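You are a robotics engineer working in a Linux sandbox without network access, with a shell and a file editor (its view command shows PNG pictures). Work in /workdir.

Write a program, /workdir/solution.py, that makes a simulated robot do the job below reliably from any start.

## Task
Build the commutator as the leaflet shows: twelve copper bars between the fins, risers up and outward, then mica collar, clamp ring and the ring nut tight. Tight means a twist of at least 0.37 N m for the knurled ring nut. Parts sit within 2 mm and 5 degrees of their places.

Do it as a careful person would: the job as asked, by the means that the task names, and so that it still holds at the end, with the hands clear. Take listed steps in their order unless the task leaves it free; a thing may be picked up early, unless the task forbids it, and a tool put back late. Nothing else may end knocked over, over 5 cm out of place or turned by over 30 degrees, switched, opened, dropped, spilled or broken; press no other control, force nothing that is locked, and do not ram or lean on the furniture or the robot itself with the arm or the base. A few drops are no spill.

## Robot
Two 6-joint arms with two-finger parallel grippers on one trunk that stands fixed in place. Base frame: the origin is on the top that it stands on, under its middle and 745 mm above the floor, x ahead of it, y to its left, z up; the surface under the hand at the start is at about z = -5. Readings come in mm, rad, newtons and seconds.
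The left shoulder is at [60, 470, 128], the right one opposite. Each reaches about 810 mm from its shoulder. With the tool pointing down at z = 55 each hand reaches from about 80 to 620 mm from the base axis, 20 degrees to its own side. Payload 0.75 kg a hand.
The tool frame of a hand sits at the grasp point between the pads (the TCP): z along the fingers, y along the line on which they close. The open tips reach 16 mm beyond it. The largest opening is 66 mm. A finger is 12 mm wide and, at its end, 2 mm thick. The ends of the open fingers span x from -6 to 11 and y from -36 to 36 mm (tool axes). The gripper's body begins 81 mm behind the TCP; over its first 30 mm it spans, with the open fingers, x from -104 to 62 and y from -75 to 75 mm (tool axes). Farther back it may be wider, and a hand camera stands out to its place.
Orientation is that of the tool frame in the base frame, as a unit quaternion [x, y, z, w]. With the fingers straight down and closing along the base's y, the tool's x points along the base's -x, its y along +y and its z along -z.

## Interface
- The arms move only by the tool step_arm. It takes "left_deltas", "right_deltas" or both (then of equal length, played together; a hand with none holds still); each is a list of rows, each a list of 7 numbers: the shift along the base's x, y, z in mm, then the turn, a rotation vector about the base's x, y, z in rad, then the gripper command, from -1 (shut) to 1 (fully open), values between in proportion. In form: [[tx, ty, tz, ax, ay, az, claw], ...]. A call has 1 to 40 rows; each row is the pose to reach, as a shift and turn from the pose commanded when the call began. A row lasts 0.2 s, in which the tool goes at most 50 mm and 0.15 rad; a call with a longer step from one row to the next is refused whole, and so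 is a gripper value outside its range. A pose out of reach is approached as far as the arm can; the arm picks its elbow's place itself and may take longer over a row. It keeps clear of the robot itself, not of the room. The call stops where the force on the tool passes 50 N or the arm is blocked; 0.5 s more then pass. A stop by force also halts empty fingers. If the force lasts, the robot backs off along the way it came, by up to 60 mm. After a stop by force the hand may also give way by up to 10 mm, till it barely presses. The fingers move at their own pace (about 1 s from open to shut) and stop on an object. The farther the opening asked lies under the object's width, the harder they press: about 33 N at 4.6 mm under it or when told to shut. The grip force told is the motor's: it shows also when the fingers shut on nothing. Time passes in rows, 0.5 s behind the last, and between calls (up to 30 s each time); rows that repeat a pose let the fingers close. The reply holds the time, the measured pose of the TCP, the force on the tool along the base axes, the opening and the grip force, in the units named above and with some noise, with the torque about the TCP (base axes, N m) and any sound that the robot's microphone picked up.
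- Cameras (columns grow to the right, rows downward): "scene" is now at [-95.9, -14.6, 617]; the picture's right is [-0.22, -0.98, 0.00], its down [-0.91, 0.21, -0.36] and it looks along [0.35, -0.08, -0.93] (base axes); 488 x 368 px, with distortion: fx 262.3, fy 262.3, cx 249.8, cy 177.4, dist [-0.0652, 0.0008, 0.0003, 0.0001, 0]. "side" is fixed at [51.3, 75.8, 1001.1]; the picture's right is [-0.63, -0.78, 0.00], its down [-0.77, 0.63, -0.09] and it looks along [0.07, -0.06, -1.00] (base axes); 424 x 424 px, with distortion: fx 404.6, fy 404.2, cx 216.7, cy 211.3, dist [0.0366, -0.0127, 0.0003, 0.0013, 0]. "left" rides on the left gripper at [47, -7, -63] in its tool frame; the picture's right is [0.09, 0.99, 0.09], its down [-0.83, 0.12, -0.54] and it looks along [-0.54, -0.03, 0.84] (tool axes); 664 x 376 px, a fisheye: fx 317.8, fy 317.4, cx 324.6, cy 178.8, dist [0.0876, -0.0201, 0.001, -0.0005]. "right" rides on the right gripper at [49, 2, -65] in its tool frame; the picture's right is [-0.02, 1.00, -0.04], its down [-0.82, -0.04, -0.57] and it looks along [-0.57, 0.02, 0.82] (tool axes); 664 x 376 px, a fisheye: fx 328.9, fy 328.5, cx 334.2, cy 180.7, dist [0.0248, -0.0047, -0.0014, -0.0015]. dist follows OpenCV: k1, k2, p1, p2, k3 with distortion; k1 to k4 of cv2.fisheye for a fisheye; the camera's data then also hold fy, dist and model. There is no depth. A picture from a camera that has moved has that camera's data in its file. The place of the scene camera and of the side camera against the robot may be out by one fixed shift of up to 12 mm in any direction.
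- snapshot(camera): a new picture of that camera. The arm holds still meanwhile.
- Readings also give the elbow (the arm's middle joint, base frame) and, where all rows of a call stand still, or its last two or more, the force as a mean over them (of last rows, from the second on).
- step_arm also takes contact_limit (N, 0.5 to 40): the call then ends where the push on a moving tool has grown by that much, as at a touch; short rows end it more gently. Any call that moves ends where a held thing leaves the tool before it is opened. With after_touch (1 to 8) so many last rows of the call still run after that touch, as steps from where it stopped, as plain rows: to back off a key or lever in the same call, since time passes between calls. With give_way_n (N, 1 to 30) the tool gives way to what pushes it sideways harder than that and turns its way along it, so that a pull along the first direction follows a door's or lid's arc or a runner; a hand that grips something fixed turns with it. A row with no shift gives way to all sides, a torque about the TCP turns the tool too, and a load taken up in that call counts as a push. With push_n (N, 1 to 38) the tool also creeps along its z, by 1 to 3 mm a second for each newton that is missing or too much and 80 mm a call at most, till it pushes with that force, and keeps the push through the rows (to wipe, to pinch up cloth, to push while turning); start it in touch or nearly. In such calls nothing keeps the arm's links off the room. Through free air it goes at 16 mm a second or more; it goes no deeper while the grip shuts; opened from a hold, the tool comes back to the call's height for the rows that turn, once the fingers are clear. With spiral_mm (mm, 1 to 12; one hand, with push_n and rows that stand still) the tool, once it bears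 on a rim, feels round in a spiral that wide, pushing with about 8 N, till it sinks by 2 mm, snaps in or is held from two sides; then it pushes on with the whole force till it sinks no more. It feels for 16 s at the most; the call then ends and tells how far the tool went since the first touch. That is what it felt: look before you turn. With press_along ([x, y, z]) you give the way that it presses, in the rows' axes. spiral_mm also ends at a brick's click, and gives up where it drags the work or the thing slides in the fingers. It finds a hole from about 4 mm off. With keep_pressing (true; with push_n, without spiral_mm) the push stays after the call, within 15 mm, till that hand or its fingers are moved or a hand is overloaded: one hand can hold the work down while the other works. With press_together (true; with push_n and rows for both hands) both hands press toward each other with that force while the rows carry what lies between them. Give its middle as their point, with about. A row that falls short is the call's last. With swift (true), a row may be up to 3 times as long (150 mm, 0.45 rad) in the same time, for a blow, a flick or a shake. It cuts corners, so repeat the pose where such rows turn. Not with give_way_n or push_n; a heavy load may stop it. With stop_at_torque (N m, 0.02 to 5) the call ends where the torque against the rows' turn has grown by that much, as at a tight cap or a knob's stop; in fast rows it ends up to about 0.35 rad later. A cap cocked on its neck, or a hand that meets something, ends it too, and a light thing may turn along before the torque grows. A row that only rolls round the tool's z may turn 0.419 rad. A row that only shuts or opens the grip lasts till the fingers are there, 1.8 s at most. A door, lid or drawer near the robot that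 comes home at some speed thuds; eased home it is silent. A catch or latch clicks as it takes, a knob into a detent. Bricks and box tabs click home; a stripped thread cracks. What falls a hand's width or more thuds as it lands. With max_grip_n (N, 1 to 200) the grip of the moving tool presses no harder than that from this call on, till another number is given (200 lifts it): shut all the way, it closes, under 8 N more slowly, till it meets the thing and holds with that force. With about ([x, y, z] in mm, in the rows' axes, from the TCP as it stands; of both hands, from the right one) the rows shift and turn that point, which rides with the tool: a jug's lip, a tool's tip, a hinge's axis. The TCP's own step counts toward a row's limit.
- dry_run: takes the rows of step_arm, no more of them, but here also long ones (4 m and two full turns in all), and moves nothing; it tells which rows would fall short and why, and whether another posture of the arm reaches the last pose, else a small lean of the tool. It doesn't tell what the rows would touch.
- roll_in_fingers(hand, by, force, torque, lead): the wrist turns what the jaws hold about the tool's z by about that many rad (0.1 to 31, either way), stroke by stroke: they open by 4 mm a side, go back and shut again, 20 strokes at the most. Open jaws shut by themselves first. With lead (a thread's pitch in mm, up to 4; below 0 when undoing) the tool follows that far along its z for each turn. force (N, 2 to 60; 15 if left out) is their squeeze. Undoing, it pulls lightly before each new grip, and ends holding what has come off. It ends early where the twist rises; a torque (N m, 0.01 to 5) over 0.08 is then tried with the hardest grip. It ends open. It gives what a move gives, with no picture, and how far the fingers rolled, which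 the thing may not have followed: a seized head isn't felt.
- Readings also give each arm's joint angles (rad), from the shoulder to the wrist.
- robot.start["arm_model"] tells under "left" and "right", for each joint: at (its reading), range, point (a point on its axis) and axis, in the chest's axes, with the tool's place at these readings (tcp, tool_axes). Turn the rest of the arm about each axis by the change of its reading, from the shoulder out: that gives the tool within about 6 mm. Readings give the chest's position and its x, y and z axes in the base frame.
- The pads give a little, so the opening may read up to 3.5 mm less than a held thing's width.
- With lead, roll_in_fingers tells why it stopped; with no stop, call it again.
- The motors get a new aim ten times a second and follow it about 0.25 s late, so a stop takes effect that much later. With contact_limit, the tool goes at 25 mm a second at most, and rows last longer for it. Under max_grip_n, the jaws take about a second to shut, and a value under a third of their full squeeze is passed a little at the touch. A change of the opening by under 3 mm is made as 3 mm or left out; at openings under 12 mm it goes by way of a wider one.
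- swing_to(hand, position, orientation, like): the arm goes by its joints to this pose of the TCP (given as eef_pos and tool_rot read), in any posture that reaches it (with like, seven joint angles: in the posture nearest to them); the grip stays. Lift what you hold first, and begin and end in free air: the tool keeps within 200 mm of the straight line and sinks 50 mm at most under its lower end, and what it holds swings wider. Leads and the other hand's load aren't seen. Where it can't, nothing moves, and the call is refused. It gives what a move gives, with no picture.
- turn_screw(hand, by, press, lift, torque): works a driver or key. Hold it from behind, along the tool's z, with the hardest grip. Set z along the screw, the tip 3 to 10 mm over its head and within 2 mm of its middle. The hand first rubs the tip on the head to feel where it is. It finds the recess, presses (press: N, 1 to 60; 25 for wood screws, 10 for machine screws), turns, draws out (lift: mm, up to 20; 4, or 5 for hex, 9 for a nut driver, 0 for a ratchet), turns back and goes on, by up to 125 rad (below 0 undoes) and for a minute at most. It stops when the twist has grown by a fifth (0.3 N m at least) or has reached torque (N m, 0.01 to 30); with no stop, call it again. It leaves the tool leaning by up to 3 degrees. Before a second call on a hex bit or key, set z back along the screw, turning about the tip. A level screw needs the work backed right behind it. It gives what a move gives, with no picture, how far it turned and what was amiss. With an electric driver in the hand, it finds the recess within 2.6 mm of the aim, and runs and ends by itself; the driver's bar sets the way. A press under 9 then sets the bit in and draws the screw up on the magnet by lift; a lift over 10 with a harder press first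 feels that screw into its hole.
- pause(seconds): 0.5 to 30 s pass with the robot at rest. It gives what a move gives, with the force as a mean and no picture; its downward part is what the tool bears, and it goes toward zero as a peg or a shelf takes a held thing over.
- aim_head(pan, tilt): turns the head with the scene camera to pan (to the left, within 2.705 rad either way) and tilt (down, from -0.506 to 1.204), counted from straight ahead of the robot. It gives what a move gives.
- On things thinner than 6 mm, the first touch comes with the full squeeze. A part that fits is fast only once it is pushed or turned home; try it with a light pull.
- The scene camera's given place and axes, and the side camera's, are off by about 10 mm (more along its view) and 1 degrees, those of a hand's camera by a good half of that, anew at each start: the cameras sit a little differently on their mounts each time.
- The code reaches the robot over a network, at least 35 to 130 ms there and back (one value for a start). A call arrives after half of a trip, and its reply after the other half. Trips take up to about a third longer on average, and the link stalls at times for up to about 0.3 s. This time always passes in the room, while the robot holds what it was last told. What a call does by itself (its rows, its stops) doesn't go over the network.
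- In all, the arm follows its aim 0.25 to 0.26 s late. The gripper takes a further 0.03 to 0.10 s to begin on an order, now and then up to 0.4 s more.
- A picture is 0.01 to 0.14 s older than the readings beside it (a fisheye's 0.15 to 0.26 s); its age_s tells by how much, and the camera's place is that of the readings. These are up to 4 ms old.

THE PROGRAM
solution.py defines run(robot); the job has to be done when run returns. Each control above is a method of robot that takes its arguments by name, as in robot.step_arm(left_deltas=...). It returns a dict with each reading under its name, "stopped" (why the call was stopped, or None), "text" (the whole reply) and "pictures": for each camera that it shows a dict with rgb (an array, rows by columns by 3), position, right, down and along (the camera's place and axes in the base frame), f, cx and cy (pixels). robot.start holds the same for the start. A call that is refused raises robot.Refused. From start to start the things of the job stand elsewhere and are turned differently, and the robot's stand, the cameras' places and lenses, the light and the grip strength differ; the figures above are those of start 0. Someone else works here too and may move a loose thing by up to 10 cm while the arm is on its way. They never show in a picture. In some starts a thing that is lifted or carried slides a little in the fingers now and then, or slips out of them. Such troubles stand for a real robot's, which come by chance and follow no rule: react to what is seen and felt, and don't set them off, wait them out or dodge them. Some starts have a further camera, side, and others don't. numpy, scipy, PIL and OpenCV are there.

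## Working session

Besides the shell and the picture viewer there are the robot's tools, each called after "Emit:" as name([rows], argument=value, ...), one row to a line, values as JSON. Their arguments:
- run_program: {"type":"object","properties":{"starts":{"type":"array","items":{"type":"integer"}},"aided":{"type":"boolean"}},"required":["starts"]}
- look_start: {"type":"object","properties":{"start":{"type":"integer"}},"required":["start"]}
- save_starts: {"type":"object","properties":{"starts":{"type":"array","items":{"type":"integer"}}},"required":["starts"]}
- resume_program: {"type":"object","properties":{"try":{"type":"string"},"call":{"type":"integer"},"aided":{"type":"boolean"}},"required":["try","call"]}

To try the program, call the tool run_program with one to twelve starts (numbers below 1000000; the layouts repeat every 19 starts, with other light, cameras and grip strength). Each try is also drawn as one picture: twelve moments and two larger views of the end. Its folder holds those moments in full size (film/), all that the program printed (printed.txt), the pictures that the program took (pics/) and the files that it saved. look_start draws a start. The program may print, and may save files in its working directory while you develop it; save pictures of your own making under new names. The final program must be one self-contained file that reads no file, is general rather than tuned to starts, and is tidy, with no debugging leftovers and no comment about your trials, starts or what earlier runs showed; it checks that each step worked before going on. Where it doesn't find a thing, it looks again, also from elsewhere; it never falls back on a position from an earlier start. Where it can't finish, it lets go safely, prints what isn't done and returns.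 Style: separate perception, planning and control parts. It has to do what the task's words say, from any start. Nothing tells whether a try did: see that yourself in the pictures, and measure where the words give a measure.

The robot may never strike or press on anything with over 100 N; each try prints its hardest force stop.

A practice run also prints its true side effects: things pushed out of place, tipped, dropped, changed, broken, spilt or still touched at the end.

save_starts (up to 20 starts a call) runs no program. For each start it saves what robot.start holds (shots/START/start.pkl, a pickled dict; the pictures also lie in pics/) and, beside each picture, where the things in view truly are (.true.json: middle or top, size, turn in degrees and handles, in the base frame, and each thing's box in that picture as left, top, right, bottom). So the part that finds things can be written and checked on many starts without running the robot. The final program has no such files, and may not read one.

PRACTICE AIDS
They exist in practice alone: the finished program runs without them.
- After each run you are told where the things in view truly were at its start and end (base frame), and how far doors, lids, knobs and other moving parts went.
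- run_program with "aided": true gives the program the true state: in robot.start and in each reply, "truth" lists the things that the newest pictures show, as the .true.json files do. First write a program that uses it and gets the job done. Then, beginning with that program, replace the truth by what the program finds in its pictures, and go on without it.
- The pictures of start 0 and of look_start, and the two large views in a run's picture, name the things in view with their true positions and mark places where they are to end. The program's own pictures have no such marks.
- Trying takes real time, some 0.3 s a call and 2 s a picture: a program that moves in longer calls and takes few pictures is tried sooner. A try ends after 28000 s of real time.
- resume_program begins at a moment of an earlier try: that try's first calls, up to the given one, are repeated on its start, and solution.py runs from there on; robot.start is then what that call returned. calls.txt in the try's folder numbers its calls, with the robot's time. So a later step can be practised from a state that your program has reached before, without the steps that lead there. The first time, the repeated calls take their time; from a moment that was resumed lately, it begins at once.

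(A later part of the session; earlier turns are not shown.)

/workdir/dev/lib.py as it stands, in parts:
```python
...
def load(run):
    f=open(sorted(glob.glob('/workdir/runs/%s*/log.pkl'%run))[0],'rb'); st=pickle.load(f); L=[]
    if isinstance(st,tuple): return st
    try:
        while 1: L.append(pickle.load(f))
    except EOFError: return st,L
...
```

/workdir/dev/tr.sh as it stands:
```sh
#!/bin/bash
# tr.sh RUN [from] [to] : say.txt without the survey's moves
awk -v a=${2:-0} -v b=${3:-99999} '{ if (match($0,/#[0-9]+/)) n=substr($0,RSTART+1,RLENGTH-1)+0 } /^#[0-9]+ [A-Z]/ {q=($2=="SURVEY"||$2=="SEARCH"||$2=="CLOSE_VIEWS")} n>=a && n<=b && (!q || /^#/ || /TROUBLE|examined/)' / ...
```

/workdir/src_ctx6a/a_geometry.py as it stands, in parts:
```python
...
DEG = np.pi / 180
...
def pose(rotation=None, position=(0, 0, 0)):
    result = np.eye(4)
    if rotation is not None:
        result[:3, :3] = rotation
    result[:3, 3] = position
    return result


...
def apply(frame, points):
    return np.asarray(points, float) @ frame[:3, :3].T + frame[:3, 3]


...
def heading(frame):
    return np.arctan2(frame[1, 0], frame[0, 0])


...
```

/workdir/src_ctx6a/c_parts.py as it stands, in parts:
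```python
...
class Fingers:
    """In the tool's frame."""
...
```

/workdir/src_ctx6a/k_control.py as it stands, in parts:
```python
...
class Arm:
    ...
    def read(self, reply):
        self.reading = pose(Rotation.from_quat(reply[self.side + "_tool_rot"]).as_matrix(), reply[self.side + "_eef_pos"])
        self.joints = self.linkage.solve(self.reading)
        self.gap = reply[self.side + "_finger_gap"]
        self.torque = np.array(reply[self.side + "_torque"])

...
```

Emit:
run_program(starts=[37,28,20,21,22,23,25,26,27,29])

```text
start 37: the program ran to its end; ended at 1047 s after 471 calls; force stops 0; side effects: none; picture: runs/024_start37/film.png
truly, at the start (base frame, mm): copper bar middle [269.0, 242.0, 21.0], turned -17.0 degrees; copper bar middle [257.0, 201.0, 21.0], turned -25.0 degrees; copper bar middle [244.0, 158.0, 21.0], turned -17.0 degrees; copper bar middle [335.0, 223.0, 21.0], turned -17.0 degrees; copper bar middle [322.0, 180.0, 21.0], turned -29.0 degrees; copper bar middle [310.0, 138.0, 21.0], turned -17.0 degrees; copper bar middle [178.0, -162.0, 21.0], turned -29.0 degrees; copper bar middle [157.0, -200.0, 21.0], turned -24.0 degrees; copper bar middle [136.0, -239.0, 21.0], turned -29.0 degrees; copper bar middle [238.0, -195.0, 21.0], turned -29.0 degrees; copper bar middle [217.0, -233.0, 21.0], turned -27.0 degrees; copper bar middle [196.0, -272.0, 21.0], turned -29.0 degrees; mica collar middle [412.0, 108.0, 0.0], turned -76.0 degrees; steel clamp ring middle [400.0, -151.0, 2.0], turned -90.0 degrees; knurled ring nut middle [390.0, -247.0, -3.0], turned -152.0 degrees; leaflet middle [587.0, -58.0, 115.0], turned -102.0 degrees
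truly, at the end (base frame, mm): copper bar middle [266.0, 55.0, 38.0], turned 110.0 degrees; copper bar middle [239.0, 22.0, 38.0], turned 172.0 degrees; copper bar middle [248.0, 43.0, 38.0], turned 140.0 degrees; copper bar middle [320.0, 31.0, 38.0], turned 22.0 degrees; copper bar middle [307.0, 48.0, 38.0], turned 52.0 degrees; copper bar middle [288.0, 57.0, 38.0], turned 81.0 degrees; copper bar middle [254.0, -17.0, 38.0], turned -128.0 degrees; copper bar middle [296.0, -24.0, 38.0], turned -70.0 degrees; copper bar middle [241.0, 1.0, 38.0], turned -158.0 degrees; copper bar middle [323.0, 9.0, 38.0], turned -10.0 degrees; copper bar middle [314.0, -11.0, 38.0], turned -39.0 degrees; copper bar middle [274.0, -26.0, 38.0], turned -98.0 degrees; mica collar middle [281.0, 16.0, 59.0], turned -41.0 degrees; steel clamp ring middle [281.0, 16.0, 63.0], turned -10.0 degrees; knurled ring nut middle [281.0, 16.0, 81.0], turned 109.0 degrees; pocket block middle [284.0, 192.0, -1.0], turned -107.0 degrees
twist 0.65
Done: twelve bars, the collar and the clamp ring are fitted, and the ring nut is tight.
cpu 49 MB 239

start 28: the program ran to its end; ended at 1327 s after 580 calls; force stops 0; side effects: none; picture: runs/024_start28/film.png
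truly, at the start (base frame, mm): copper bar middle [121.0, 251.0, 22.0], turned 8.0 degrees; copper bar middle [127.0, 209.0, 22.0], turned 20.0 degrees; copper bar middle [133.0, 166.0, 22.0], turned 14.0 degrees; copper bar middle [187.0, 260.0, 22.0], turned 8.0 degrees; copper bar middle [193.0, 218.0, 22.0], turned 8.0 degrees; copper bar middle [198.0, 175.0, 22.0], turned 8.0 degrees; copper bar middle [157.0, -76.0, 22.0], turned 8.0 degrees; copper bar middle [163.0, -118.0, 22.0], turned 8.0 degrees; copper bar middle [169.0, -161.0, 22.0], turned 8.0 degrees; copper bar middle [223.0, -67.0, 22.0], turned 8.0 degrees; copper bar middle [229.0, -109.0, 22.0], turned 8.0 degrees; copper bar middle [235.0, -151.0, 22.0], turned 8.0 degrees; mica collar middle [363.0, -240.0, 2.0], turned 18.0 degrees; steel clamp ring middle [353.0, -47.0, 4.0], turned -77.0 degrees; knurled ring nut middle [353.0, 145.0, -1.0], turned -98.0 degrees; leaflet middle [510.0, 134.0, 131.0], turned -80.0 degrees
truly, at the end (base frame, mm): copper bar middle [189.0, 104.0, 39.0], turned 98.0 degrees; copper bar middle [170.0, 96.0, 39.0], turned 127.0 degrees; copper bar middle [157.0, 79.0, 39.0], turned 157.0 degrees; copper bar middle [235.0, 69.0, 39.0], turned 8.0 degrees; copper bar middle [227.0, 89.0, 39.0], turned 38.0 degrees; copper bar middle [210.0, 101.0, 39.0], turned 68.0 degrees; copper bar middle [163.0, 39.0, 39.0], turned -142.0 degrees; copper bar middle [154.0, 58.0, 39.0], turned -173.0 degrees; copper bar middle [179.0, 25.0, 39.0], turned -112.0 degrees; copper bar middle [200.0, 23.0, 39.0], turned -82.0 degrees; copper bar middle [220.0, 31.0, 39.0], turned -53.0 degrees; copper bar middle [233.0, 48.0, 39.0], turned -22.0 degrees; mica collar middle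 [195.0, 63.0, 59.0], turned -108.0 degrees; steel clamp ring middle [194.0, 62.0, 63.0], turned -70.0 degrees; knurled ring nut middle [195.0, 63.0, 81.0], turned 101.0 degrees; leaflet middle [510.0, 134.0, 131.0], turned -80.0 degrees
trouble #415 a clamp ring is not where it was seen
twist 0.63
Done: twelve bars, the collar and the clamp ring are fitted, and the ring nut is tight.
cpu 75 MB 239

start 20: the program ran to its end; ended at 1141 s after 512 calls; force stops 0; side effects: none; picture: runs/024_start20/film.png
truly, at the start (base frame, mm): copper bar middle [115.0, 215.0, 21.0], turned 14.0 degrees; copper bar middle [126.0, 172.0, 21.0], turned 14.0 degrees; copper bar middle [136.0, 130.0, 21.0], turned 2.0 degrees; copper bar middle [181.0, 231.0, 21.0], turned 14.0 degrees; copper bar middle [192.0, 189.0, 21.0], turned 18.0 degrees; copper bar middle [202.0, 147.0, 21.0], turned 3.0 degrees; copper bar middle [158.0, -153.0, 21.0], turned -7.0 degrees; copper bar middle [144.0, -194.0, 21.0], turned -12.0 degrees; copper bar middle [130.0, -236.0, 21.0], turned -19.0 degrees; copper bar middle [223.0, -175.0, 21.0], turned -19.0 degrees; copper bar middle [209.0, -216.0, 21.0], turned -19.0 degrees; copper bar middle [194.0, -258.0, 21.0], turned -28.0 degrees; mica collar middle [307.0, 101.0, 1.0], turned -89.0 degrees; steel clamp ring middle [311.0, -186.0, 3.0], turned -110.0 degrees; knurled ring nut middle [402.0, -323.0, -3.0], turned -82.0 degrees; leaflet middle [518.0, -31.0, 132.0], turned -87.0 degrees
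truly, at the end (base frame, mm): copper bar middle [235.0, 8.0, 39.0], turned 90.0 degrees; copper bar middle [214.0, 2.0, 39.0], turned 119.0 degrees; copper bar middle [198.0, -13.0, 39.0], turned 150.0 degrees; copper bar middle [272.0, -13.0, 39.0], turned 30.0 degrees; copper bar middle [256.0, 3.0, 39.0], turned 60.0 degrees; copper bar middle [193.0, -34.0, 39.0], turned -179.0 degrees; copper bar middle [199.0, -55.0, 39.0], turned -149.0 degrees; copper bar middle [214.0, -70.0, 39.0], turned -119.0 degrees; copper bar middle [235.0, -76.0, 39.0], turned -91.0 degrees; copper bar middle [278.0, -34.0, 39.0], turned 0.0 degrees; copper bar middle [271.0, -55.0, 39.0], turned -30.0 degrees; copper bar middle [256.0, -71.0, 39.0], turned -61.0 degrees; mica collar middle [236.0, -34.0, 59.0], turned -44.0 degrees; steel clamp ring middle [235.0, -33.0, 63.0], turned -88.0 degrees; knurled ring nut middle [235.0, -34.0, 81.0], turned 123.0 degrees; pocket block middle [171.0, -204.0, 0.0], turned -109.0 degrees
trouble #324 a mica collar is not where it was seen
twist 0.75
Done: twelve bars, the collar and the clamp ring are fitted, and the ring nut is tight.
cpu 67 MB 237

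start 21: the program ran to its end; ended at 1078 s after 476 calls; force stops 0; side effects: none; picture: runs/024_start21/film.png
truly, at the start (base frame, mm): copper bar middle [200.0, 192.0, 28.0], turned 24.0 degrees; copper bar middle [218.0, 151.0, 28.0], turned 24.0 degrees; copper bar middle [236.0, 111.0, 28.0], turned 24.0 degrees; copper bar middle [263.0, 219.0, 28.0], turned 24.0 degrees; copper bar middle [281.0, 179.0, 28.0], turned 24.0 degrees; copper bar middle [299.0, 138.0, 28.0], turned 24.0 degrees; copper bar middle [116.0, -166.0, 28.0], turned -5.0 degrees; copper bar middle [117.0, -211.0, 28.0], turned 1.0 degrees; copper bar middle [117.0, -255.0, 28.0], turned 1.0 degrees; copper bar middle [185.0, -166.0, 28.0], turned 1.0 degrees; copper bar middle [185.0, -210.0, 28.0], turned 1.0 degrees; copper bar middle [186.0, -254.0, 28.0], turned 1.0 degrees; mica collar middle [383.0, 86.0, 7.0], turned -117.0 degrees; steel clamp ring middle [326.0, -191.0, 9.0], turned -85.0 degrees; knurled ring nut middle [262.0, -315.0, 4.0], turned -88.0 degrees; pocket block middle [245.0, 163.0, 6.0], turned -66.0 degrees
truly, at the end (base frame, mm): copper bar middle [222.0, -42.0, 46.0], turned 166.0 degrees; copper bar middle [232.0, -23.0, 46.0], turned 135.0 degrees; copper bar middle [251.0, -12.0, 46.0], turned 105.0 degrees; copper bar middle [273.0, -11.0, 46.0], turned 76.0 degrees; copper bar middle [292.0, -21.0, 46.0], turned 47.0 degrees; copper bar middle [304.0, -40.0, 46.0], turned 17.0 degrees; copper bar middle [222.0, -64.0, 46.0], turned -163.0 degrees; copper bar middle [233.0, -83.0, 46.0], turned -133.0 degrees; copper bar middle [275.0, -93.0, 46.0], turned -74.0 degrees; copper bar middle [252.0, -93.0, 46.0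], turned -103.0 degrees; copper bar middle [304.0, -62.0, 46.0], turned -14.0 degrees; copper bar middle [294.0, -82.0, 46.0], turned -44.0 degrees; mica collar middle [263.0, -52.0, 66.0], turned 116.0 degrees; steel clamp ring middle [264.0, -51.0, 70.0], turned -99.0 degrees; knurled ring nut middle [263.0, -52.0, 88.0], turned -133.0 degrees; pocket block middle [245.0, 163.0, 6.0], turned -66.0 degrees
twist 0.69
Done: twelve bars, the collar and the clamp ring are fitted, and the ring nut is tight.
cpu 50 MB 239

start 22: the program ran to its end; ended at 1125 s after 505 calls; force stops 0; side effects: none; picture: runs/024_start22/film.png
truly, at the start (base frame, mm): copper bar middle [147.0, 221.0, 26.0], turned -4.0 degrees; copper bar middle [144.0, 177.0, 26.0], turned -4.0 degrees; copper bar middle [141.0, 132.0, 26.0], turned -4.0 degrees; copper bar middle [216.0, 217.0, 26.0], turned -4.0 degrees; copper bar middle [213.0, 172.0, 26.0], turned -4.0 degrees; copper bar middle [211.0, 128.0, 26.0], turned -4.0 degrees; copper bar middle [69.0, -161.0, 26.0], turned 15.0 degrees; copper bar middle [81.0, -204.0, 26.0], turned 15.0 degrees; copper bar middle [93.0, -247.0, 26.0], turned 15.0 degrees; copper bar middle [136.0, -143.0, 26.0], turned 15.0 degrees; copper bar middle [148.0, -186.0, 26.0], turned 15.0 degrees; copper bar middle [159.0, -229.0, 26.0], turned 15.0 degrees; mica collar middle [259.0, -259.0, 5.0], turned -134.0 degrees; steel clamp ring middle [276.0, -145.0, 7.0], turned -108.0 degrees; knurled ring nut middle [326.0, 240.0, 2.0], turned -92.0 degrees; leaflet middle [506.0, 34.0, 137.0], turned -93.0 degrees
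truly, at the end (base frame, mm): copper bar middle [208.0, 62.0, 44.0], turned 82.0 degrees; copper bar middle [187.0, 59.0, 44.0], turned 111.0 degrees; copper bar middle [169.0, 46.0, 44.0], turned 141.0 degrees; copper bar middle [242.0, 36.0, 44.0], turned 23.0 degrees; copper bar middle [245.0, 14.0, 44.0], turned -7.0 degrees; copper bar middle [229.0, 53.0, 44.0], turned 52.0 degrees; copper bar middle [163.0, 4.0, 44.0], turned -157.0 degrees; copper bar middle [176.0, -14.0, 44.0], turned -127.0 degrees; copper bar middle [197.0, -23.0, 44.0], turned -97.0 degrees; copper bar middle [160.0, 26.0, 44.0], turned 173.0 degrees; copper bar middle [219.0, -20.0, 44.0], turned -68.0 degrees; copper bar middle [237.0, -7.0, 44.0], turned -39.0 degrees; mica collar middle [203.0, 21.0, 64.0], turned -97.0 degrees; steel clamp ring middle [203.0, 21.0, 68.0], turned -71.0 degrees; knurled ring nut middle [203.0, 20.0, 87.0], turned 46.0 degrees; pocket block middle [174.0, 175.0, 4.0], turned -94.0 degrees
twist 0.5
Done: twelve bars, the collar and the clamp ring are fitted, and the ring nut is tight.
cpu 56 MB 241

start 23: the program ran to its end; ended at 1278 s after 580 calls; force stops 0; side effects: none; picture: runs/024_start23/film.png
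truly, at the start (base frame, mm): copper bar middle [212.0, 131.0, 26.0], turned 16.0 degrees; copper bar middle [218.0, 89.0, 26.0], turned 7.0 degrees; copper bar middle [223.0, 47.0, 26.0], turned 13.0 degrees; copper bar middle [277.0, 139.0, 26.0], turned 7.0 degrees; copper bar middle [284.0, 96.0, 26.0], turned 8.0 degrees; copper bar middle [288.0, 55.0, 26.0], turned 7.0 degrees; copper bar middle [259.0, -151.0, 26.0], turned -12.0 degrees; copper bar middle [250.0, -193.0, 26.0], turned -12.0 degrees; copper bar middle [241.0, -234.0, 26.0], turned -12.0 degrees; copper bar middle [324.0, -165.0, 26.0], turned -12.0 degrees; copper bar middle [315.0, -207.0, 26.0], turned -12.0 degrees; copper bar middle [306.0, -248.0, 26.0], turned -12.0 degrees; mica collar middle [416.0, -224.0, 7.0], turned -101.0 degrees; steel clamp ring middle [403.0, 94.0, 9.0], turned -102.0 degrees; knurled ring nut middle [382.0, -355.0, 3.0], turned 127.0 degrees; pocket block middle [278.0, -199.0, 6.0], turned -102.0 degrees
truly, at the end (base frame, mm): copper bar middle [294.0, -11.0, 43.0], turned 116.0 degrees; copper bar middle [278.0, -24.0, 43.0], turned 146.0 degrees; copper bar middle [270.0, -45.0, 43.0], turned 176.0 degrees; copper bar middle [348.0, -29.0, 43.0], turned 26.0 degrees; copper bar middle [334.0, -13.0, 43.0], turned 57.0 degrees; copper bar middle [314.0, -7.0, 43.0], turned 86.0 degrees; copper bar middle [275.0, -65.0, 43.0], turned -154.0 degrees; copper bar middle [289.0, -81.0, 43.0], turned -124.0 degrees; copper bar middle [308.0, -88.0, 43.0], turned -94.0 degrees; copper bar middle [352.0, -50.0, 43.0], turned -4.0 degrees; copper bar middle [345.0, -70.0, 43.0], turned -34.0 degrees; copper bar middle [329.0, -84.0, 43.0], turned -64.0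 degrees; mica collar middle [312.0, -47.0, 63.0], turned -129.0 degrees; steel clamp ring middle [312.0, -48.0, 67.0], turned -84.0 degrees; knurled ring nut middle [311.0, -47.0, 84.0], turned 115.0 degrees; pocket block middle [278.0, -199.0, 6.0], turned -102.0 degrees
trouble #335 a mica collar is not where it was seen
trouble #534 stopped in row 10 (right hand): the held thing left the tool; the commanded pose is now th
twist 0.54
Done: twelve bars, the collar and the clamp ring are fitted, and the ring nut is tight.
cpu 68 MB 239

start 25: the program ran to its end; ended at 1081 s after 489 calls; force stops 0; side effects: none; picture: runs/024_start25/film.png
truly, at the start (base frame, mm): copper bar middle [164.0, 176.0, 23.0], turned 2.0 degrees; copper bar middle [165.0, 130.0, 23.0], turned 9.0 degrees; copper bar middle [166.0, 86.0, 23.0], turned 2.0 degrees; copper bar middle [233.0, 177.0, 23.0], turned -8.0 degrees; copper bar middle [234.0, 133.0, 23.0], turned 2.0 degrees; copper bar middle [236.0, 88.0, 23.0], turned 2.0 degrees; copper bar middle [201.0, -204.0, 23.0], turned -22.0 degrees; copper bar middle [176.0, -241.0, 23.0], turned -34.0 degrees; copper bar middle [151.0, -278.0, 23.0], turned -34.0 degrees; copper bar middle [258.0, -243.0, 23.0], turned -34.0 degrees; copper bar middle [233.0, -280.0, 23.0], turned -34.0 degrees; copper bar middle [208.0, -317.0, 23.0], turned -34.0 degrees; mica collar middle [351.0, 177.0, 2.0], turned -103.0 degrees; steel clamp ring middle [378.0, -147.0, 4.0], turned -79.0 degrees; knurled ring nut middle [344.0, -287.0, -1.0], turned -64.0 degrees; leaflet middle [562.0, -106.0, 127.0], turned -100.0 degrees
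truly, at the end (base frame, mm): copper bar middle [251.0, -5.0, 41.0], turned 112.0 degrees; copper bar middle [234.0, -19.0, 41.0], turned 143.0 degrees; copper bar middle [226.0, -39.0, 41.0], turned 172.0 degrees; copper bar middle [307.0, -27.0, 41.0], turned 23.0 degrees; copper bar middle [294.0, -10.0, 41.0], turned 53.0 degrees; copper bar middle [273.0, -2.0, 41.0], turned 82.0 degrees; copper bar middle [262.0, -87.0, 41.0], turned -97.0 degrees; copper bar middle [242.0, -78.0, 41.0], turned -127.0 degrees; copper bar middle [228.0, -61.0, 41.0], turned -157.0 degrees; copper bar middle [311.0, -49.0, 41.0], turned -7.0 degrees; copper bar middle [302.0, -70.0, 41.0], turned -36.0 degrees; copper bar middle [285.0, -84.0, 41.0], turned -67.0 degrees; mica collar middle [268.0, -44.0, 62.0], turned 159.0 degrees; steel clamp ring middle [268.0, -44.0, 66.0], turned -109.0 degrees; knurled ring nut middle [268.0, -44.0, 84.0], turned -6.0 degrees; pocket block middle [200.0, -258.0, 1.0], turned -124.0 degrees
twist 0.66
Done: twelve bars, the collar and the clamp ring are fitted, and the ring nut is tight.
cpu 52 MB 238

start 26: the program ran to its end; ended at 1113 s after 500 calls; force stops 0; side effects: none; picture: runs/024_start26/film.png
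truly, at the start (base frame, mm): copper bar middle [207.0, 198.0, 24.0], turned -15.0 degrees; copper bar middle [196.0, 155.0, 24.0], turned -15.0 degrees; copper bar middle [185.0, 113.0, 24.0], turned -15.0 degrees; copper bar middle [273.0, 180.0, 24.0], turned -15.0 degrees; copper bar middle [262.0, 138.0, 24.0], turned -15.0 degrees; copper bar middle [251.0, 96.0, 24.0], turned -26.0 degrees; copper bar middle [169.0, -164.0, 24.0], turned -4.0 degrees; copper bar middle [162.0, -206.0, 24.0], turned -10.0 degrees; copper bar middle [154.0, -249.0, 24.0], turned -10.0 degrees; copper bar middle [236.0, -175.0, 24.0], turned -10.0 degrees; copper bar middle [228.0, -218.0, 24.0], turned -10.0 degrees; copper bar middle [221.0, -261.0, 24.0], turned -10.0 degrees; mica collar middle [313.0, -196.0, 3.0], turned -103.0 degrees; steel clamp ring middle [379.0, 50.0, 5.0], turned 57.0 degrees; knurled ring nut middle [294.0, -288.0, 0.0], turned -94.0 degrees; pocket block middle [190.0, -211.0, 2.0], turned -100.0 degrees
truly, at the end (base frame, mm): copper bar middle [217.0, 28.0, 41.0], turned 108.0 degrees; copper bar middle [199.0, 16.0, 41.0], turned 138.0 degrees; copper bar middle [189.0, -4.0, 41.0], turned 169.0 degrees; copper bar middle [270.0, 1.0, 41.0], turned 19.0 degrees; copper bar middle [258.0, 19.0, 41.0], turned 49.0 degrees; copper bar middle [239.0, 29.0, 41.0], turned 79.0 degrees; copper bar middle [190.0, -26.0, 41.0], turned -161.0 degrees; copper bar middle [222.0, -53.0, 41.0], turned -102.0 degrees; copper bar middle [202.0, -44.0, 41.0], turned -131.0 degrees; copper bar middle [262.0, -40.0, 41.0], turned -42.0 degrees; copper bar middle [271.0, -21.0, 41.0], turned -12.0 degrees; copper bar middle [243.0, -52.0, 41.0], turned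 -72.0 degrees; mica collar middle [231.0, -13.0, 61.0], turned -92.0 degrees; steel clamp ring middle [231.0, -13.0, 65.0], turned 68.0 degrees; knurled ring nut middle [230.0, -12.0, 83.0], turned 6.0 degrees; pocket block middle [190.0, -211.0, 2.0], turned -100.0 degrees
twist 0.73
Done: twelve bars, the collar and the clamp ring are fitted, and the ring nut is tight.
cpu 51 MB 239

start 27: the program ran to its end; ended at 1285 s after 548 calls; force stops 0; side effects: none; picture: runs/024_start27/film.png
truly, at the start (base frame, mm): copper bar middle [151.0, 246.0, 22.0], turned 4.0 degrees; copper bar middle [155.0, 202.0, 22.0], turned 4.0 degrees; copper bar middle [158.0, 157.0, 22.0], turned 13.0 degrees; copper bar middle [220.0, 252.0, 22.0], turned 4.0 degrees; copper bar middle [224.0, 207.0, 22.0], turned 4.0 degrees; copper bar middle [228.0, 162.0, 22.0], turned 16.0 degrees; copper bar middle [171.0, -148.0, 22.0], turned 14.0 degrees; copper bar middle [177.0, -193.0, 22.0], turned 19.0 degrees; copper bar middle [183.0, -237.0, 22.0], turned 7.0 degrees; copper bar middle [240.0, -140.0, 22.0], turned 7.0 degrees; copper bar middle [246.0, -184.0, 22.0], turned 7.0 degrees; copper bar middle [252.0, -228.0, 22.0], turned 7.0 degrees; mica collar middle [406.0, -244.0, 1.0], turned -66.0 degrees; steel clamp ring middle [328.0, 237.0, 3.0], turned -97.0 degrees; knurled ring nut middle [348.0, -181.0, -2.0], turned -131.0 degrees; pocket block middle [206.0, -189.0, 0.0], turned -83.0 degrees
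truly, at the end (base frame, mm): copper bar middle [253.0, 44.0, 40.0], turned 95.0 degrees; copper bar middle [232.0, 37.0, 40.0], turned 124.0 degrees; copper bar middle [217.0, 20.0, 40.0], turned 154.0 degrees; copper bar middle [292.0, 26.0, 40.0], turned 36.0 degrees; copper bar middle [300.0, 5.0, 40.0], turned 5.0 degrees; copper bar middle [275.0, 40.0, 40.0], turned 65.0 degrees; copper bar middle [221.0, -23.0, 40.0], turned -145.0 degrees; copper bar middle [213.0, -2.0, 40.0], turned -176.0 degrees; copper bar middle [238.0, -37.0, 40.0], turned -116.0 degrees; copper bar middle [260.0, -41.0, 40.0], turned -84.0 degrees; copper bar middle [281.0, -34.0, 40.0], turned -56.0 degrees; copper bar middle [295.0, -17.0, 40.0], turned -26.0 degrees; mica collar middle [256.0, 1.0, 61.0], turned -84.0 degrees; steel clamp ring middle [257.0, 1.0, 65.0], turned -93.0 degrees; knurled ring nut middle [256.0, 1.0, 83.0], turned 96.0 degrees; pocket block middle [204.0, -189.0, 0.0], turned -83.0 degrees
trouble #217 stopped in row 8 (right hand): the held thing left the tool; the commanded pose is now the
twist 0.74
Done: twelve bars, the collar and the clamp ring are fitted, and the ring nut is tight.
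cpu 146 MB 247

start 29: the program ran to its end; ended at 1173 s after 498 calls; force stops 0; side effects: none; picture: runs/024_start29/film.png
truly, at the start (base frame, mm): copper bar middle [171.0, 156.0, 29.0], turned -18.0 degrees; copper bar middle [157.0, 113.0, 29.0], turned -18.0 degrees; copper bar middle [143.0, 70.0, 29.0], turned -7.0 degrees; copper bar middle [237.0, 134.0, 29.0], turned -18.0 degrees; copper bar middle [223.0, 91.0, 29.0], turned -18.0 degrees; copper bar middle [209.0, 48.0, 29.0], turned -22.0 degrees; copper bar middle [193.0, -248.0, 29.0], turned 23.0 degrees; copper bar middle [211.0, -290.0, 29.0], turned 23.0 degrees; copper bar middle [229.0, -331.0, 29.0], turned 23.0 degrees; copper bar middle [257.0, -221.0, 29.0], turned 23.0 degrees; copper bar middle [275.0, -262.0, 29.0], turned 23.0 degrees; copper bar middle [293.0, -303.0, 29.0], turned 14.0 degrees; mica collar middle [428.0, 177.0, 8.0], turned -109.0 degrees; steel clamp ring middle [424.0, -208.0, 10.0], turned -88.0 degrees; knurled ring nut middle [348.0, -349.0, 4.0], turned -144.0 degrees; pocket block middle [185.0, 104.0, 7.0], turned -108.0 degrees
truly, at the end (base frame, mm): copper bar middle [329.0, -20.0, 47.0], turned 83.0 degrees; copper bar middle [290.0, -37.0, 47.0], turned 142.0 degrees; copper bar middle [281.0, -58.0, 47.0], turned 173.0 degrees; copper bar middle [350.0, -28.0, 47.0], turned 52.0 degrees; copper bar middle [307.0, -23.0, 47.0], turned 113.0 degrees; copper bar middle [363.0, -46.0, 47.0], turned 24.0 degrees; copper bar middle [285.0, -80.0, 47.0], turned -156.0 degrees; copper bar middle [298.0, -98.0, 47.0], turned -126.0 degrees; copper bar middle [359.0, -89.0, 47.0], turned -36.0 degrees; copper bar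 middle [319.0, -106.0, 47.0], turned -96.0 degrees; copper bar middle [341.0, -103.0, 47.0], turned -67.0 degrees; copper bar middle [367.0, -68.0, 47.0], turned -6.0 degrees; mica collar middle [324.0, -63.0, 68.0], turned -71.0 degrees; steel clamp ring middle [325.0, -62.0, 72.0], turned 155.0 degrees; knurled ring nut middle [324.0, -63.0, 90.0], turned 111.0 degrees; pocket block middle [238.0, -278.0, 7.0], turned -67.0 degrees
twist 0.79
Done: twelve bars, the collar and the clamp ring are fitted, and the ring nut is tight.
cpu 58 MB 238
```

```bash
cd /workdir && grep -l -E "leant|hardest" runs/024*/say.txt runs/024*/printed.txt; cat runs/024_start22/printed.txt | tail -5; dev/tr.sh 024_start22 470 | cut -c1-200; echo; dev/tr.sh 024_start23 520 | cut -c1-200
```

```text
twist 0.5
Done: twelve bars, the collar and the clamp ring are fitted, and the ring nut is tight.
cpu 56 MB 241
 #470 roll 270.8 q5 130.6 tq 0.14 gap 44.3 F [1.8, -7.5, 3.5] pad [205.9 18.9 88.1]
 twist 0.0 [np.float64(0.12), np.float64(0.15), np.float64(0.22), np.float64(0.16), np.float64(0.14)]
 #471 grip [57.] gap 57.3 pad [206.1 18.4 88.2]
#471 OVER_NUT 
 #474 l move [208.3 21.1 117.6] left [0.3 0. 0.5 -0.3 -0.2 0.1] F [-3.0, 6.4, -4.8] gap 60.3 
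 #475 find 288 score 0.48 sight 128 [206.6 19.1 78.5 0.8 0.5 -75.5] vs exp [-0.4 0.1 -1.1 -0.9 -0.3 -0.]
 #476 l move [208.3 21.6 100.4] left [0.2 -0.8 0.1 -0.3 0.1 -0.1] F [0.7, -2.8, 3.9] gap 60.3 
 #477 grip [0] gap 45.5 pad [207.3 19.7 89.3]
#478 STROKE 
 #483 roll 260.5 q5 130.6 tq 0.14 gap 45.4 F [0.2, -4.2, 1.6] pad [205.8 18.9 88.5]
 twist 0.0 [np.float64(0.12), np.float64(0.15), np.float64(0.22), np.float64(0.16), np.float64(0.14), np.float64(0.14)]
 #484 grip [58.] gap 58.4 pad [206. 18.4 88.5]
#484 OVER_NUT 
 #487 l move [207.3 21.5 116.4] left [0.1 0. 1.8 -0.3 -0.1 0.] F [0.0, 0.5, -1.5] gap 58.4 
 #488 find 288 score 0.46 sight 125 [206.7 19.7 76.9 0.1 -0.3 -75.5] vs exp [-1. 0.4 -1.6 0. 0.3 -0.]
 #489 l move [207.4 22.6 98.8] left [0.7 -0.8 -0.1 0.3 0.1 -0.] F [-0.7, -2.1, 2.4] gap 58.4 
 #490 grip [0] gap 44.3 pad [207. 20.5 87.8]
#491 STROKE 
 #492 step_arm ['stopped in row 17 (left hand): the torque grew by the amount asked; the commanded pose is now the measured one']
 #492 roll 280.6 q5 -102.8 tq -0.31 gap 44.3 F [1.1, -3.2, 0.6] pad [208.5 20.1 87.6]
 #493 roll 1.0 q5 -103.0 tq 0.04 gap 44.3 F [1.8, -5.6, 2.2] pad [208.6 20. 87.6]
 #494 roll 1.0 q5 -102.8 tq 0.46 gap 44.3 F [-0.2, -2.9, 1.4] pad [208.6 20. 87.7]
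 #495 roll 1.0 q5 -102.0 tq 0.64 gap 44.3 F [-1.7, 3.2, -3.2] pad [208.7 20.1 87.7]
 #496 roll 1.0 q5 -101.0 tq 0.65 gap 44.4 F [0.1, -2.0, -1.9] pad [208.8 20.2 87.7]
 twist 0.5 [np.float64(0.12), np.float64(0.15), np.float64(0.22), np.float64(0.16), np.float64(0.14), np.float64(0.14)]
 #497 grip [57.] gap 57.4 pad [208.6 20.8 87.7]
#497 OVER_NUT 
 #498 l move [209.3 20. 114.8] left [0.9 -2.4 3.8 -0.5 -0. -0.3] F [0.3, 1.6, -5.0] gap 60.4 
 #499 find 288 score 0.43 sight 132 [206.7 19. 77.3 0.5 0.4 -75.5] vs exp [-0.3 0.1 0.4 -0.5 -0.3 0.]
#499 LEAVE
#499 FREE
#499 RELEASE 
 #501 grip [66.] gap 66.0 pad [205.9 21.1 100.1]
 #502 l move [208.6 22.2 133.1] left [-0.4 2.2 0. -0.1 -0. -0.3] F [0.6, 0.8, -4.0] gap 66.0 
 #505 l move [340. 370. 200.] left [-0.5 0.3 -0.1 -0. 0.4 -0.6] F [6.3, -3.4, 1.7] gap 66.0 

 #522 roll 270.5 q5 130.7 tq 0.16 gap 42.2 F [2.9, 4.8, 0.7] pad [317.6 -43.8 86.4]
 twist 0.0 [np.float64(0.17), np.float64(0.16), np.float64(0.11), np.float64(0.22), np.float64(0.16)]
 #523 grip [55.] gap 55.1 pad [317.7 -43.7 84.1]
#523 OVER_NUT 
 #526 r move [314.8 -44.4 113.7] left [-1.1 0.3 -0. -0.1 0. 0.3] F [6.1, 9.9, 1.3] gap 58.1 
 #527 find 288 score 0.53 sight 126 [317.3 -43.8 75.6 -1.5 -0.7 64.4] vs exp [-0.2 0.4 -0.8 -1.1 -1.3 0.]
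 #528 r move [314.4 -44.4 97.] left [-0.5 1.1 -0.1 -0. -0.1 0.2] F [1.1, 1.9, 3.4] gap 58.1 
 #529 grip [0] gap 43.3 pad [317.6 -44.2 85.8]
#530 STROKE 
 #534 step_arm ['stopped in row 10 (right hand): the held thing left the tool; the commanded pose is now the measured one']
TROUBLE stopped in row 10 (right hand): the held thing left the tool; the commanded pose is now the measured one
 #534 roll 260.5 q5 59.5 tq -0.02 gap 0.0 F [-0.9, -0.6, 0.4] pad [289.5 -43.4 89.1]
 #535 roll 1.0 q5 59.7 tq 0.13 gap 0.0 F [1.5, 2.3, 1.3] pad [289.5 -43.4 89.1]
 #536 roll 1.0 q5 61.0 tq 0.14 gap 0.0 F [-1.4, -2.6, -0.5] pad [289.5 -43.2 89.1]
 #537 roll 1.0 q5 61.6 tq 0.12 gap 0.0 F [1.2, 2.5, 1.2] pad [289.5 -43.2 89.1]
 #538 roll 1.0 q5 62.8 tq 0.15 gap 0.0 F [1.5, 2.4, 0.3] pad [289.5 -43. 89.1]
 #539 roll 1.0 q5 64.1 tq 0.14 gap 0.0 F [0.6, 1.4, 0.9] pad [289.5 -42.9 89.1]
 #540 roll 1.0 q5 64.7 tq 0.11 gap 0.0 F [3.1, 6.4, 2.1] pad [289.5 -42.8 89.1]
 #541 roll 1.0 q5 66.1 tq 0.05 gap 0.0 F [0.6, 0.1, -0.2] pad [289.3 -43. 89.1]
 #542 roll 1.0 q5 66.9 tq 0.11 gap 0.0 F [1.2, 2.4, 0.7] pad [289.4 -42.6 89.1]
 #543 roll 1.0 q5 68.0 tq 0.09 gap 0.0 F [-0.6, -1.0, 0.5] pad [289.2 -43. 89.1]
 #544 roll 1.0 q5 68.9 tq 0.12 gap 0.0 F [2.2, 2.4, -0.1] pad [289.4 -42.5 89.1]
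 #545 roll 1.0 q5 70.0 tq 0.1 gap 0.0 F [4.7, 6.1, 2.9] pad [289.5 -42.3 88.9]
 #546 roll 1.0 q5 70.8 tq 0.08 gap 0.0 F [-1.3, -1.7, -0.5] pad [289.2 -42.8 89.]
 #547 roll 1.0 q5 72.1 tq 0.13 gap 0.0 F [4.0, 8.4, 3.1] pad [289.2 -42.2 88.7]
 #548 roll 1.0 q5 72.9 tq 0.12 gap 0.0 F [-2.5, -6.0, -1.4] pad [288.8 -43.2 89.]
 #549 roll 1.0 q5 73.9 tq 0.15 gap 0.0 F [0.2, 0.5, 0.5] pad [288.8 -43.1 88.9]
 #550 roll 1.0 q5 75.0 tq 0.11 gap 0.0 F [3.7, 6.6, 1.3] pad [289. -42.9 89.]
 #551 roll 1.0 q5 76.0 tq 0.13 gap 0.0 F [3.9, 6.7, 1.9] pad [289. -42.3 88.9]
 #552 roll 1.0 q5 76.7 tq 0.16 gap 0.0 F [5.7, 10.1, 3.4] pad [289.1 -42. 88.2]
 #553 roll 1.0 q5 77.9 tq 0.08 gap 0.0 F [4.9, 10.2, 4.2] pad [288.5 -43. 87.8]
 #554 roll 1.0 q5 78.8 tq 0.13 gap 0.0 F [4.9, 9.5, 2.6] pad [288.3 -42.7 87.2]
 #555 roll 1.0 q5 79.6 tq 0.12 gap 0.0 F [4.4, 9.5, 1.5] pad [288.3 -42.5 87.2]
 #556 roll 1.0 q5 80.6 tq 0.08 gap 0.0 F [4.2, 8.7, 0.4] pad [288.3 -42.5 87.2]
 #557 roll 1.0 q5 81.7 tq 0.09 gap 0.0 F [4.3, 7.8, 0.2] pad [288.2 -42.3 87.2]
 #558 roll 1.0 q5 82.6 tq 0.12 gap 0.0 F [4.6, 8.8, 1.5] pad [288.2 -42.3 87.2]
 twist 0.0 [np.float64(0.17), np.float64(0.16), np.float64(0.11), np.float64(0.22), np.float64(0.16)]
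 #559 grip [13.] gap 12.9 pad [287.9 -42.3 87.2]
#559 OVER_NUT 
 #562 r move [315.2 -45.4 113.] left [1.4 0. 5.5 0.2 -0.4 -0.3] F [1.1, 2.5, -2.8] gap 57.0 
 #563 find 288 score 0.50 sight 127 [317.5 -44. 75.2 0. -0.2 64.4] vs exp [-0.3 0.2 -0.4 0.1 -0.2 -0.]
 #564 r move [314.9 -45.5 96.5] left [-0.3 0.4 -1.5 -0. 0.5 -0.1] F [0.8, 2.4, 2.8] gap 57.0 
 #565 r move [314.9 -45.5 96.5] left [-0.2 -0.9 -0.3 -0.3 0.3 0.1] F [-2.4, -5.0, 0.1] gap 57.0 
 #566 grip [0] gap 43.3 pad [317.3 -44.1 85.2]
#567 STROKE 
 #568 step_arm ['stopped in row 9 (right hand): the torque grew by the amount asked; the commanded pose is now the measured one']
 #568 roll 280.5 q5 -128.2 tq -0.32 gap 42.2 F [-0.8, 1.4, -1.3] pad [316.3 -44.2 85.1]
 #569 roll 1.0 q5 -128.2 tq 0.04 gap 42.2 F [-2.3, -4.5, -0.9] pad [316.3 -44.2 85.1]
 #570 roll 1.0 q5 -128.2 tq 0.51 gap 42.2 F [3.2, 3.2, 2.4] pad [316.3 -44.3 85.1]
 #571 roll 1.0 q5 -127.5 tq 0.69 gap 42.2 F [1.3, -1.8, 0.5] pad [316.3 -44.2 85.1]
 #572 roll 1.0 q5 -126.6 tq 0.7 gap 42.2 F [1.9, 1.1, 1.7] pad [316. -44.3 85.1]
 twist 0.5399999999999999 [np.float64(0.17), np.float64(0.16), np.float64(0.11), np.float64(0.22), np.float64(0.16)]
 #573 grip [55.] gap 55.1 pad [315. -43.7 85.]
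#573 OVER_NUT 
 #574 r move [314.8 -44.2 112.5] left [2.3 0.5 3.4 0.4 -0. -0.5] F [-0.9, -1.1, -5.1] gap 58.5 
 #575 find 288 score 0.50 sight 128 [317.2 -43.5 75.3 -0.9 -0.3 64.4] vs exp [0. 0.7 0. -0.7 -0.7 0.]
#575 LEAVE
#575 FREE
#575 RELEASE 
 #577 grip [66.] gap 65.9 pad [314.6 -44.1 98.8]
 #578 r move [311.8 -44.4 131.8] left [-2. -1.5 -1.3 -0.3 -0.1 -0.4] F [-0.5, -0.1, -4.5] gap 65.9 
 #580 r move [340. -370. 200.] left [-1. -0.1 -1.4 -0.3 0.2 -0.2] F [6.7, 1.6, 2.3] gap 65.9 
```

```bash
cd /workdir && cat dev/lib.py | head -40; cat > tmp/t3.py <<'E'
import sys; exec(open('dev/lib.py').read())
st,LOG=load(sys.argv[1]); a,b=int(sys.argv[2]),int(sys.argv[3])
for k,kw,r,n in LOG:
    if k=='step_arm' and a<=n<=b:
        s='left' if 'left_deltas' in kw else 'right'
        T=pose(Rotation.from_quat(r[s+'_tool_rot']).as_matrix(),r[s+'_eef_pos'])
        print(n,len(kw[s+'_deltas']),apply(T,Fingers.PAD).round(1),'lean',np.degrees(T[:2,2]).round(1),'xdir',round(heading(T)/DEG),'gap',r[s+'_finger_gap'],r[s+'_grip_force'],'F(tool)',(T[:3,:3].T@r[s+'_wrist_force']).round(1),r[s+'_torque'],r['time_s'])
E
python tmp/t3.py 024_start23 490 536
```

```text
import glob,pickle,numpy as np,cv2,json,time
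np.set_printoptions(suppress=True,linewidth=200,precision=3)
for f in sorted(glob.glob('/workdir/src/*.py')): exec(compile(open(f).read(),f,'exec'))
def snaps(run):
    out=[]
    for k,r in pickle.load(open(glob.glob(f'/workdir/runs/{run}*/log.pkl')[0],'rb')):
        if k=='snap':
            v=View(list(r['pictures'].values())[0]); v.r=r; v.tag=r['tag']; v.side=r['side']; v.raw=list(r['pictures'].values())[0]['rgb']; out.append(v)
    return out
def draw(v,items,sc=2,crop=None,blockers=(),text=None,gamma=0.7):
    im=((np.asarray(getattr(v,'raw',v.rgb))[...,::-1]/255.)**gamma*255).astype(np.uint8)
    im=cv2.resize(im,None,fx=sc,fy=sc,interpolation=cv2.INTER_CUBIC)
    allp=[]
    for n,(sh,fr) in enumerate(items):
        px=v.edges(sh,fr,blockers)[2]; allp.append(px)
        for p in px: cv2.circle(im,tuple(np.round(((p+0.5)*sc-0.5)*16).astype(int)),12 if sc>1.5 else 6,[(0,255,0),(255,255,0),(0,255,255),(255,0,255)][n%4],-1,cv2.LINE_AA,4)
    if crop:
        c=(allp[0].min(0)+allp[0].max(0))/2*sc if len(allp) and len(allp[0]) else v.centre*sc
        im=cv2.getRectSubPix(im,crop,tuple(float(round(x))+.5 for x in c))
    if v.fisheye: im=np.ascontiguousarray(im[::-1,::-1])
    if text: cv2.putText(im,text,(4,16),0,0.5,(0,255,255),1)
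    return im
def sheet(ims,cols,out='/workdir/tmp/a.png'):
    ims=list(ims)
    while len(ims)%cols: ims.append(np.zeros_like(ims[0]))
    cv2.imwrite(out,np.vstack([np.hstack(ims[i:i+cols]) for i in range(0,len(ims),cols)]))
def load(run):
    f=open(sorted(glob.glob('/workdir/runs/%s*/log.pkl'%run))[0],'rb'); st=pickle.load(f); L=[]
    if isinstance(st,tuple): return st
    try:
        while 1: L.append(pickle.load(f))
    except EOFError: return st,L
def survey(run):
    st,LOG=load(run)
    class Rb: start=st
    arms={s:Arm(Rb,s) for s in('left','right')}; cal=Calibration(list(arms.values()))
    for s,a in arms.items(): cal.see_fingers(a,View(st['pictures'][s]))
    V=[]
    for i,(k,kw,r,n) in enumerate(LOG):
        if k=='view' and kw['tag']=='survey':
490 16 [316.6 -58.6  88.2] lean [-2.6 -2.7] xdir 106 gap 43.3 32.8 F(tool) [-2.7 -0.9  1.4] [0.12, 0.01, 0.11] 1072.8
491 6 [315.4 -58.7  88.5] lean [-2.7 -2.8] xdir 106 gap 56.2 0.1 F(tool) [-1.   0.4  1. ] [0.13, -0.04, 0.09] 1074.8
492 22 [311.8 -60.5  94.4] lean [-2.6 -2.7] xdir -173 gap 56.2 0.0 F(tool) [-2.7  2.7  2.2] [-0.15, 0.01, -0.11] 1079.8
493 21 [316.3 -61.1 104.6] lean [-2.3 -2.4] xdir -36 gap 56.2 0.0 F(tool) [-0.5  2.2  4.1] [0.01, -0.07, -0.13] 1084.6
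494 21 [314.8 -58.1 104.9] lean [-2.4 -2.7] xdir 27 gap 56.2 0.1 F(tool) [ 2.9 -1.9  0.7] [-0.04, 0.04, -0.13] 1089.3
496 4 [314.3 -57.9  90.2] lean [-2.4 -2.2] xdir 27 gap 56.2 0.1 F(tool) [ 2.2 -0.8 -4.6] [-0.13, 0.03, 0.03] 1090.9
497 3 [314.3 -58.3  88.3] lean [-2.4 -2.6] xdir 27 gap 56.2 0.0 F(tool) [-11.3   6.7   2.6] [0.13, -0.01, 0.05] 1092.1
498 3 [315.7 -56.6  88.8] lean [-2.3 -2.1] xdir 27 gap 56.2 0.0 F(tool) [-3.   1.1  1.2] [-0.13, 0.02, -0.11] 1093.3
499 3 [315.2 -57.3  88.7] lean [-2.4 -2.3] xdir 27 gap 56.2 0.0 F(tool) [ 9.4 -5.9 -0.5] [0.13, -0.03, 0.09] 1094.5
500 6 [314.2 -58.5  88.8] lean [-2.7 -2.6] xdir 27 gap 42.2 32.8 F(tool) [ 7.1 -4.7 -1.3] [-0.12, -0.03, 0.08] 1096.5
501 2 [314.2 -58.5  88.8] lean [-2.6 -2.5] xdir 26 gap 42.2 32.5 F(tool) [ 1.   0.4 -1.3] [0.01, -0.09, 0.03] 1097.5
502 20 [314.  -56.5  88.9] lean [-2.3 -2.1] xdir -30 gap 42.2 32.8 F(tool) [-0.   7.6  2.3] [0.39, -0.26, 0.15] 1102.0
503 20 [315.6 -55.4  89.3] lean [-2.1 -2.2] xdir -87 gap 42.2 32.8 F(tool) [-1.3 -1.5 -0.5] [-0.12, -0.08, 0.16] 1106.7
504 20 [317.5 -56.4  89.4] lean [-2.1 -2.2] xdir -145 gap 42.2 32.3 F(tool) [-6.8  2.9 -0.6] [0.13, -0.33, 0.15] 1111.3
505 20 [317.6 -57.9  88.8] lean [-2.5 -2.5] xdir 158 gap 42.2 32.5 F(tool) [-2.8  7.2 -0.6] [0.52, -0.16, 0.13] 1115.9
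506 20 [316.3 -59.2  88.6] lean [-3.  -2.8] xdir 106 gap 42.2 32.6 F(tool) [ 5.3  7.1 -4.7] [-0.29, 0.16, 0.22] 1120.5
507 6 [317.3 -57.9  88. ] lean [-2.7 -2.4] xdir 106 gap 55.1 0.1 F(tool) [ 6.1  8.  -2.1] [-0.11, 0.01, 0.13] 1122.5
508 21 [315.1 -60.   93.3] lean [-2.5 -2.4] xdir -178 gap 58.1 0.1 F(tool) [-1.6  0.4  4.7] [-0.01, 0.08, -0.08] 1127.3
509 21 [316.3 -60.9 101.9] lean [-2.4 -2.3] xdir -42 gap 58.1 0.0 F(tool) [0.2 3.  4. ] [0.06, -0.13, -0.07] 1132.1
510 20 [316.7 -56.6 106.6] lean [-2.3 -2.3] xdir 16 gap 58.1 0.2 F(tool) [ 1.3 -2.2  0.7] [0.07, 0.02, -0.11] 1136.7
512 5 [315.9 -57.   87.5] lean [-2.3 -2.2] xdir 17 gap 58.1 0.0 F(tool) [ 1.5 -0.8 -2.4] [-0.12, 0.02, -0.11] 1138.4
513 3 [314.3 -59.4  86.2] lean [-2.7 -2.7] xdir 17 gap 58.1 0.1 F(tool) [ 5.7 -4.5  1.6] [0.16, -0.02, 0.05] 1139.6
514 3 [316.  -56.3  88.6] lean [-2.4 -2.1] xdir 17 gap 58.1 0.0 F(tool) [-1.1  0.8  3.7] [-0.1, 0.07, 0.05] 1140.8
515 3 [315.8 -56.9  88.3] lean [-2.3 -2.2] xdir 17 gap 58.1 0.1 F(tool) [ 9.3 -6.9 -0.5] [0.08, 0.0, 0.03] 1142.0
516 6 [316.1 -57.7  88. ] lean [-2.2 -2.1] xdir 17 gap 42.2 32.8 F(tool) [11.  -9.8 -1.3] [-0.27, 0.07, 0.07] 1144.0
517 2 [316.1 -57.6  88. ] lean [-2.2 -2.1] xdir 17 gap 42.2 32.6 F(tool) [ 4.9 -4.  -2.4] [-0.03, -0.1, 0.0] 1145.0
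518 20 [315.9 -57.9  88.2] lean [-2.  -1.7] xdir -40 gap 42.2 32.6 F(tool) [0.6 9.5 0.5] [0.35, -0.23, 0.18] 1149.6
519 20 [316.  -57.6  88.3] lean [-1.9 -2. ] xdir -97 gap 42.2 32.8 F(tool) [10.   3.9  0.6] [0.15, -0.44, 0.2] 1154.2
520 19 [315.7 -57.6  88.2] lean [-2.1 -2.2] xdir -151 gap 42.2 33.0 F(tool) [-7.8  4.3  0.1] [-0.26, -0.36, 0.18] 1158.6
521 19 [315.8 -57.1  87.8] lean [-2.2 -2.2] xdir 155 gap 42.2 32.9 F(tool) [-1.1  7.4 -3.9] [-0.11, 0.02, 0.15] 1163.0
522 19 [315.6 -57.1  87.4] lean [-2.7 -2.1] xdir 107 gap 42.2 32.7 F(tool) [ 3.8  4.1 -1. ] [0.16, -0.41, 0.16] 1167.3
523 6 [315.7 -57.   85.1] lean [-2.7 -2. ] xdir 106 gap 55.1 0.1 F(tool) [5.9 6.5 0.7] [0.1, -0.08, 0.1] 1169.3
524 20 [313.5 -59.6  92. ] lean [-2.6 -2.2] xdir 180 gap 58.1 0.1 F(tool) [-0.4 -0.1  2.6] [-0.04, 0.09, -0.12] 1174.2
525 20 [315.9 -62.2  98.8] lean [-2.7 -2.3] xdir -49 gap 58.1 0.2 F(tool) [1.6 1.4 4.5] [0.13, -0.05, -0.12] 1178.8
526 19 [316.9 -57.9 103.7] lean [-2.4 -2.2] xdir 6 gap 58.1 0.0 F(tool) [ 7.1 -9.1 -1.9] [-0.1, 0.03, -0.13] 1183.1
528 5 [315.8 -58.6  87. ] lean [-2.5 -2.3] xdir 6 gap 58.1 0.1 F(tool) [ 1.1 -1.6 -3.5] [-0.12, 0.02, -0.1] 1184.9
529 6 [315.6 -57.9  86.7] lean [-2.4 -2.1] xdir 6 gap 43.3 33.3 F(tool) [ 4.3 -6.6 -7.4] [0.04, 0.04, -0.13] 1186.9
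530 2 [315.6 -57.8  86.6] lean [-2.4 -2.1] xdir 6 gap 43.3 32.9 F(tool) [ 2.4 -3.4 -1.6] [0.06, -0.08, 0.03] 1187.9
531 19 [315.5 -57.5  86.7] lean [-2.  -1.5] xdir -47 gap 43.3 32.6 F(tool) [1.2 3.5 7.1] [-0.23, 0.28, 0.4] 1192.7
532 19 [314.2 -67.2  88.8] lean [-2.9 -4. ] xdir -101 gap 42.2 28.3 F(tool) [12.4  2.3 -1.2] [0.02, -0.16, 0.76] 1198.7
533 19 [299.8 -66.1  89.1] lean [-4.6 -5.1] xdir -153 gap 35.5 28.7 F(tool) [ 20.6 -12.8  -4.9] [-0.3, 0.5, 1.15] 1203.5
534 18 [287.8 -56.5  90.9] lean [-4.9 -3.9] xdir 180 gap 0.0 25.5 F(tool) [ 0.9 -0.6 -0.3] [-0.07, 0.05, -0.02] 1206.7
535 3 [287.8 -56.5  90.9] lean [-4.9 -3.9] xdir 179 gap 0.0 25.6 F(tool) [-1.4  2.2 -1.6] [-0.14, 0.05, 0.13] 1207.8
536 3 [287.8 -56.3  90.9] lean [-4.9 -3.8] xdir 178 gap 0.0 26.0 F(tool) [ 1.3 -2.6  0.8] [-0.1, 0.07, 0.14] 1209.0
```

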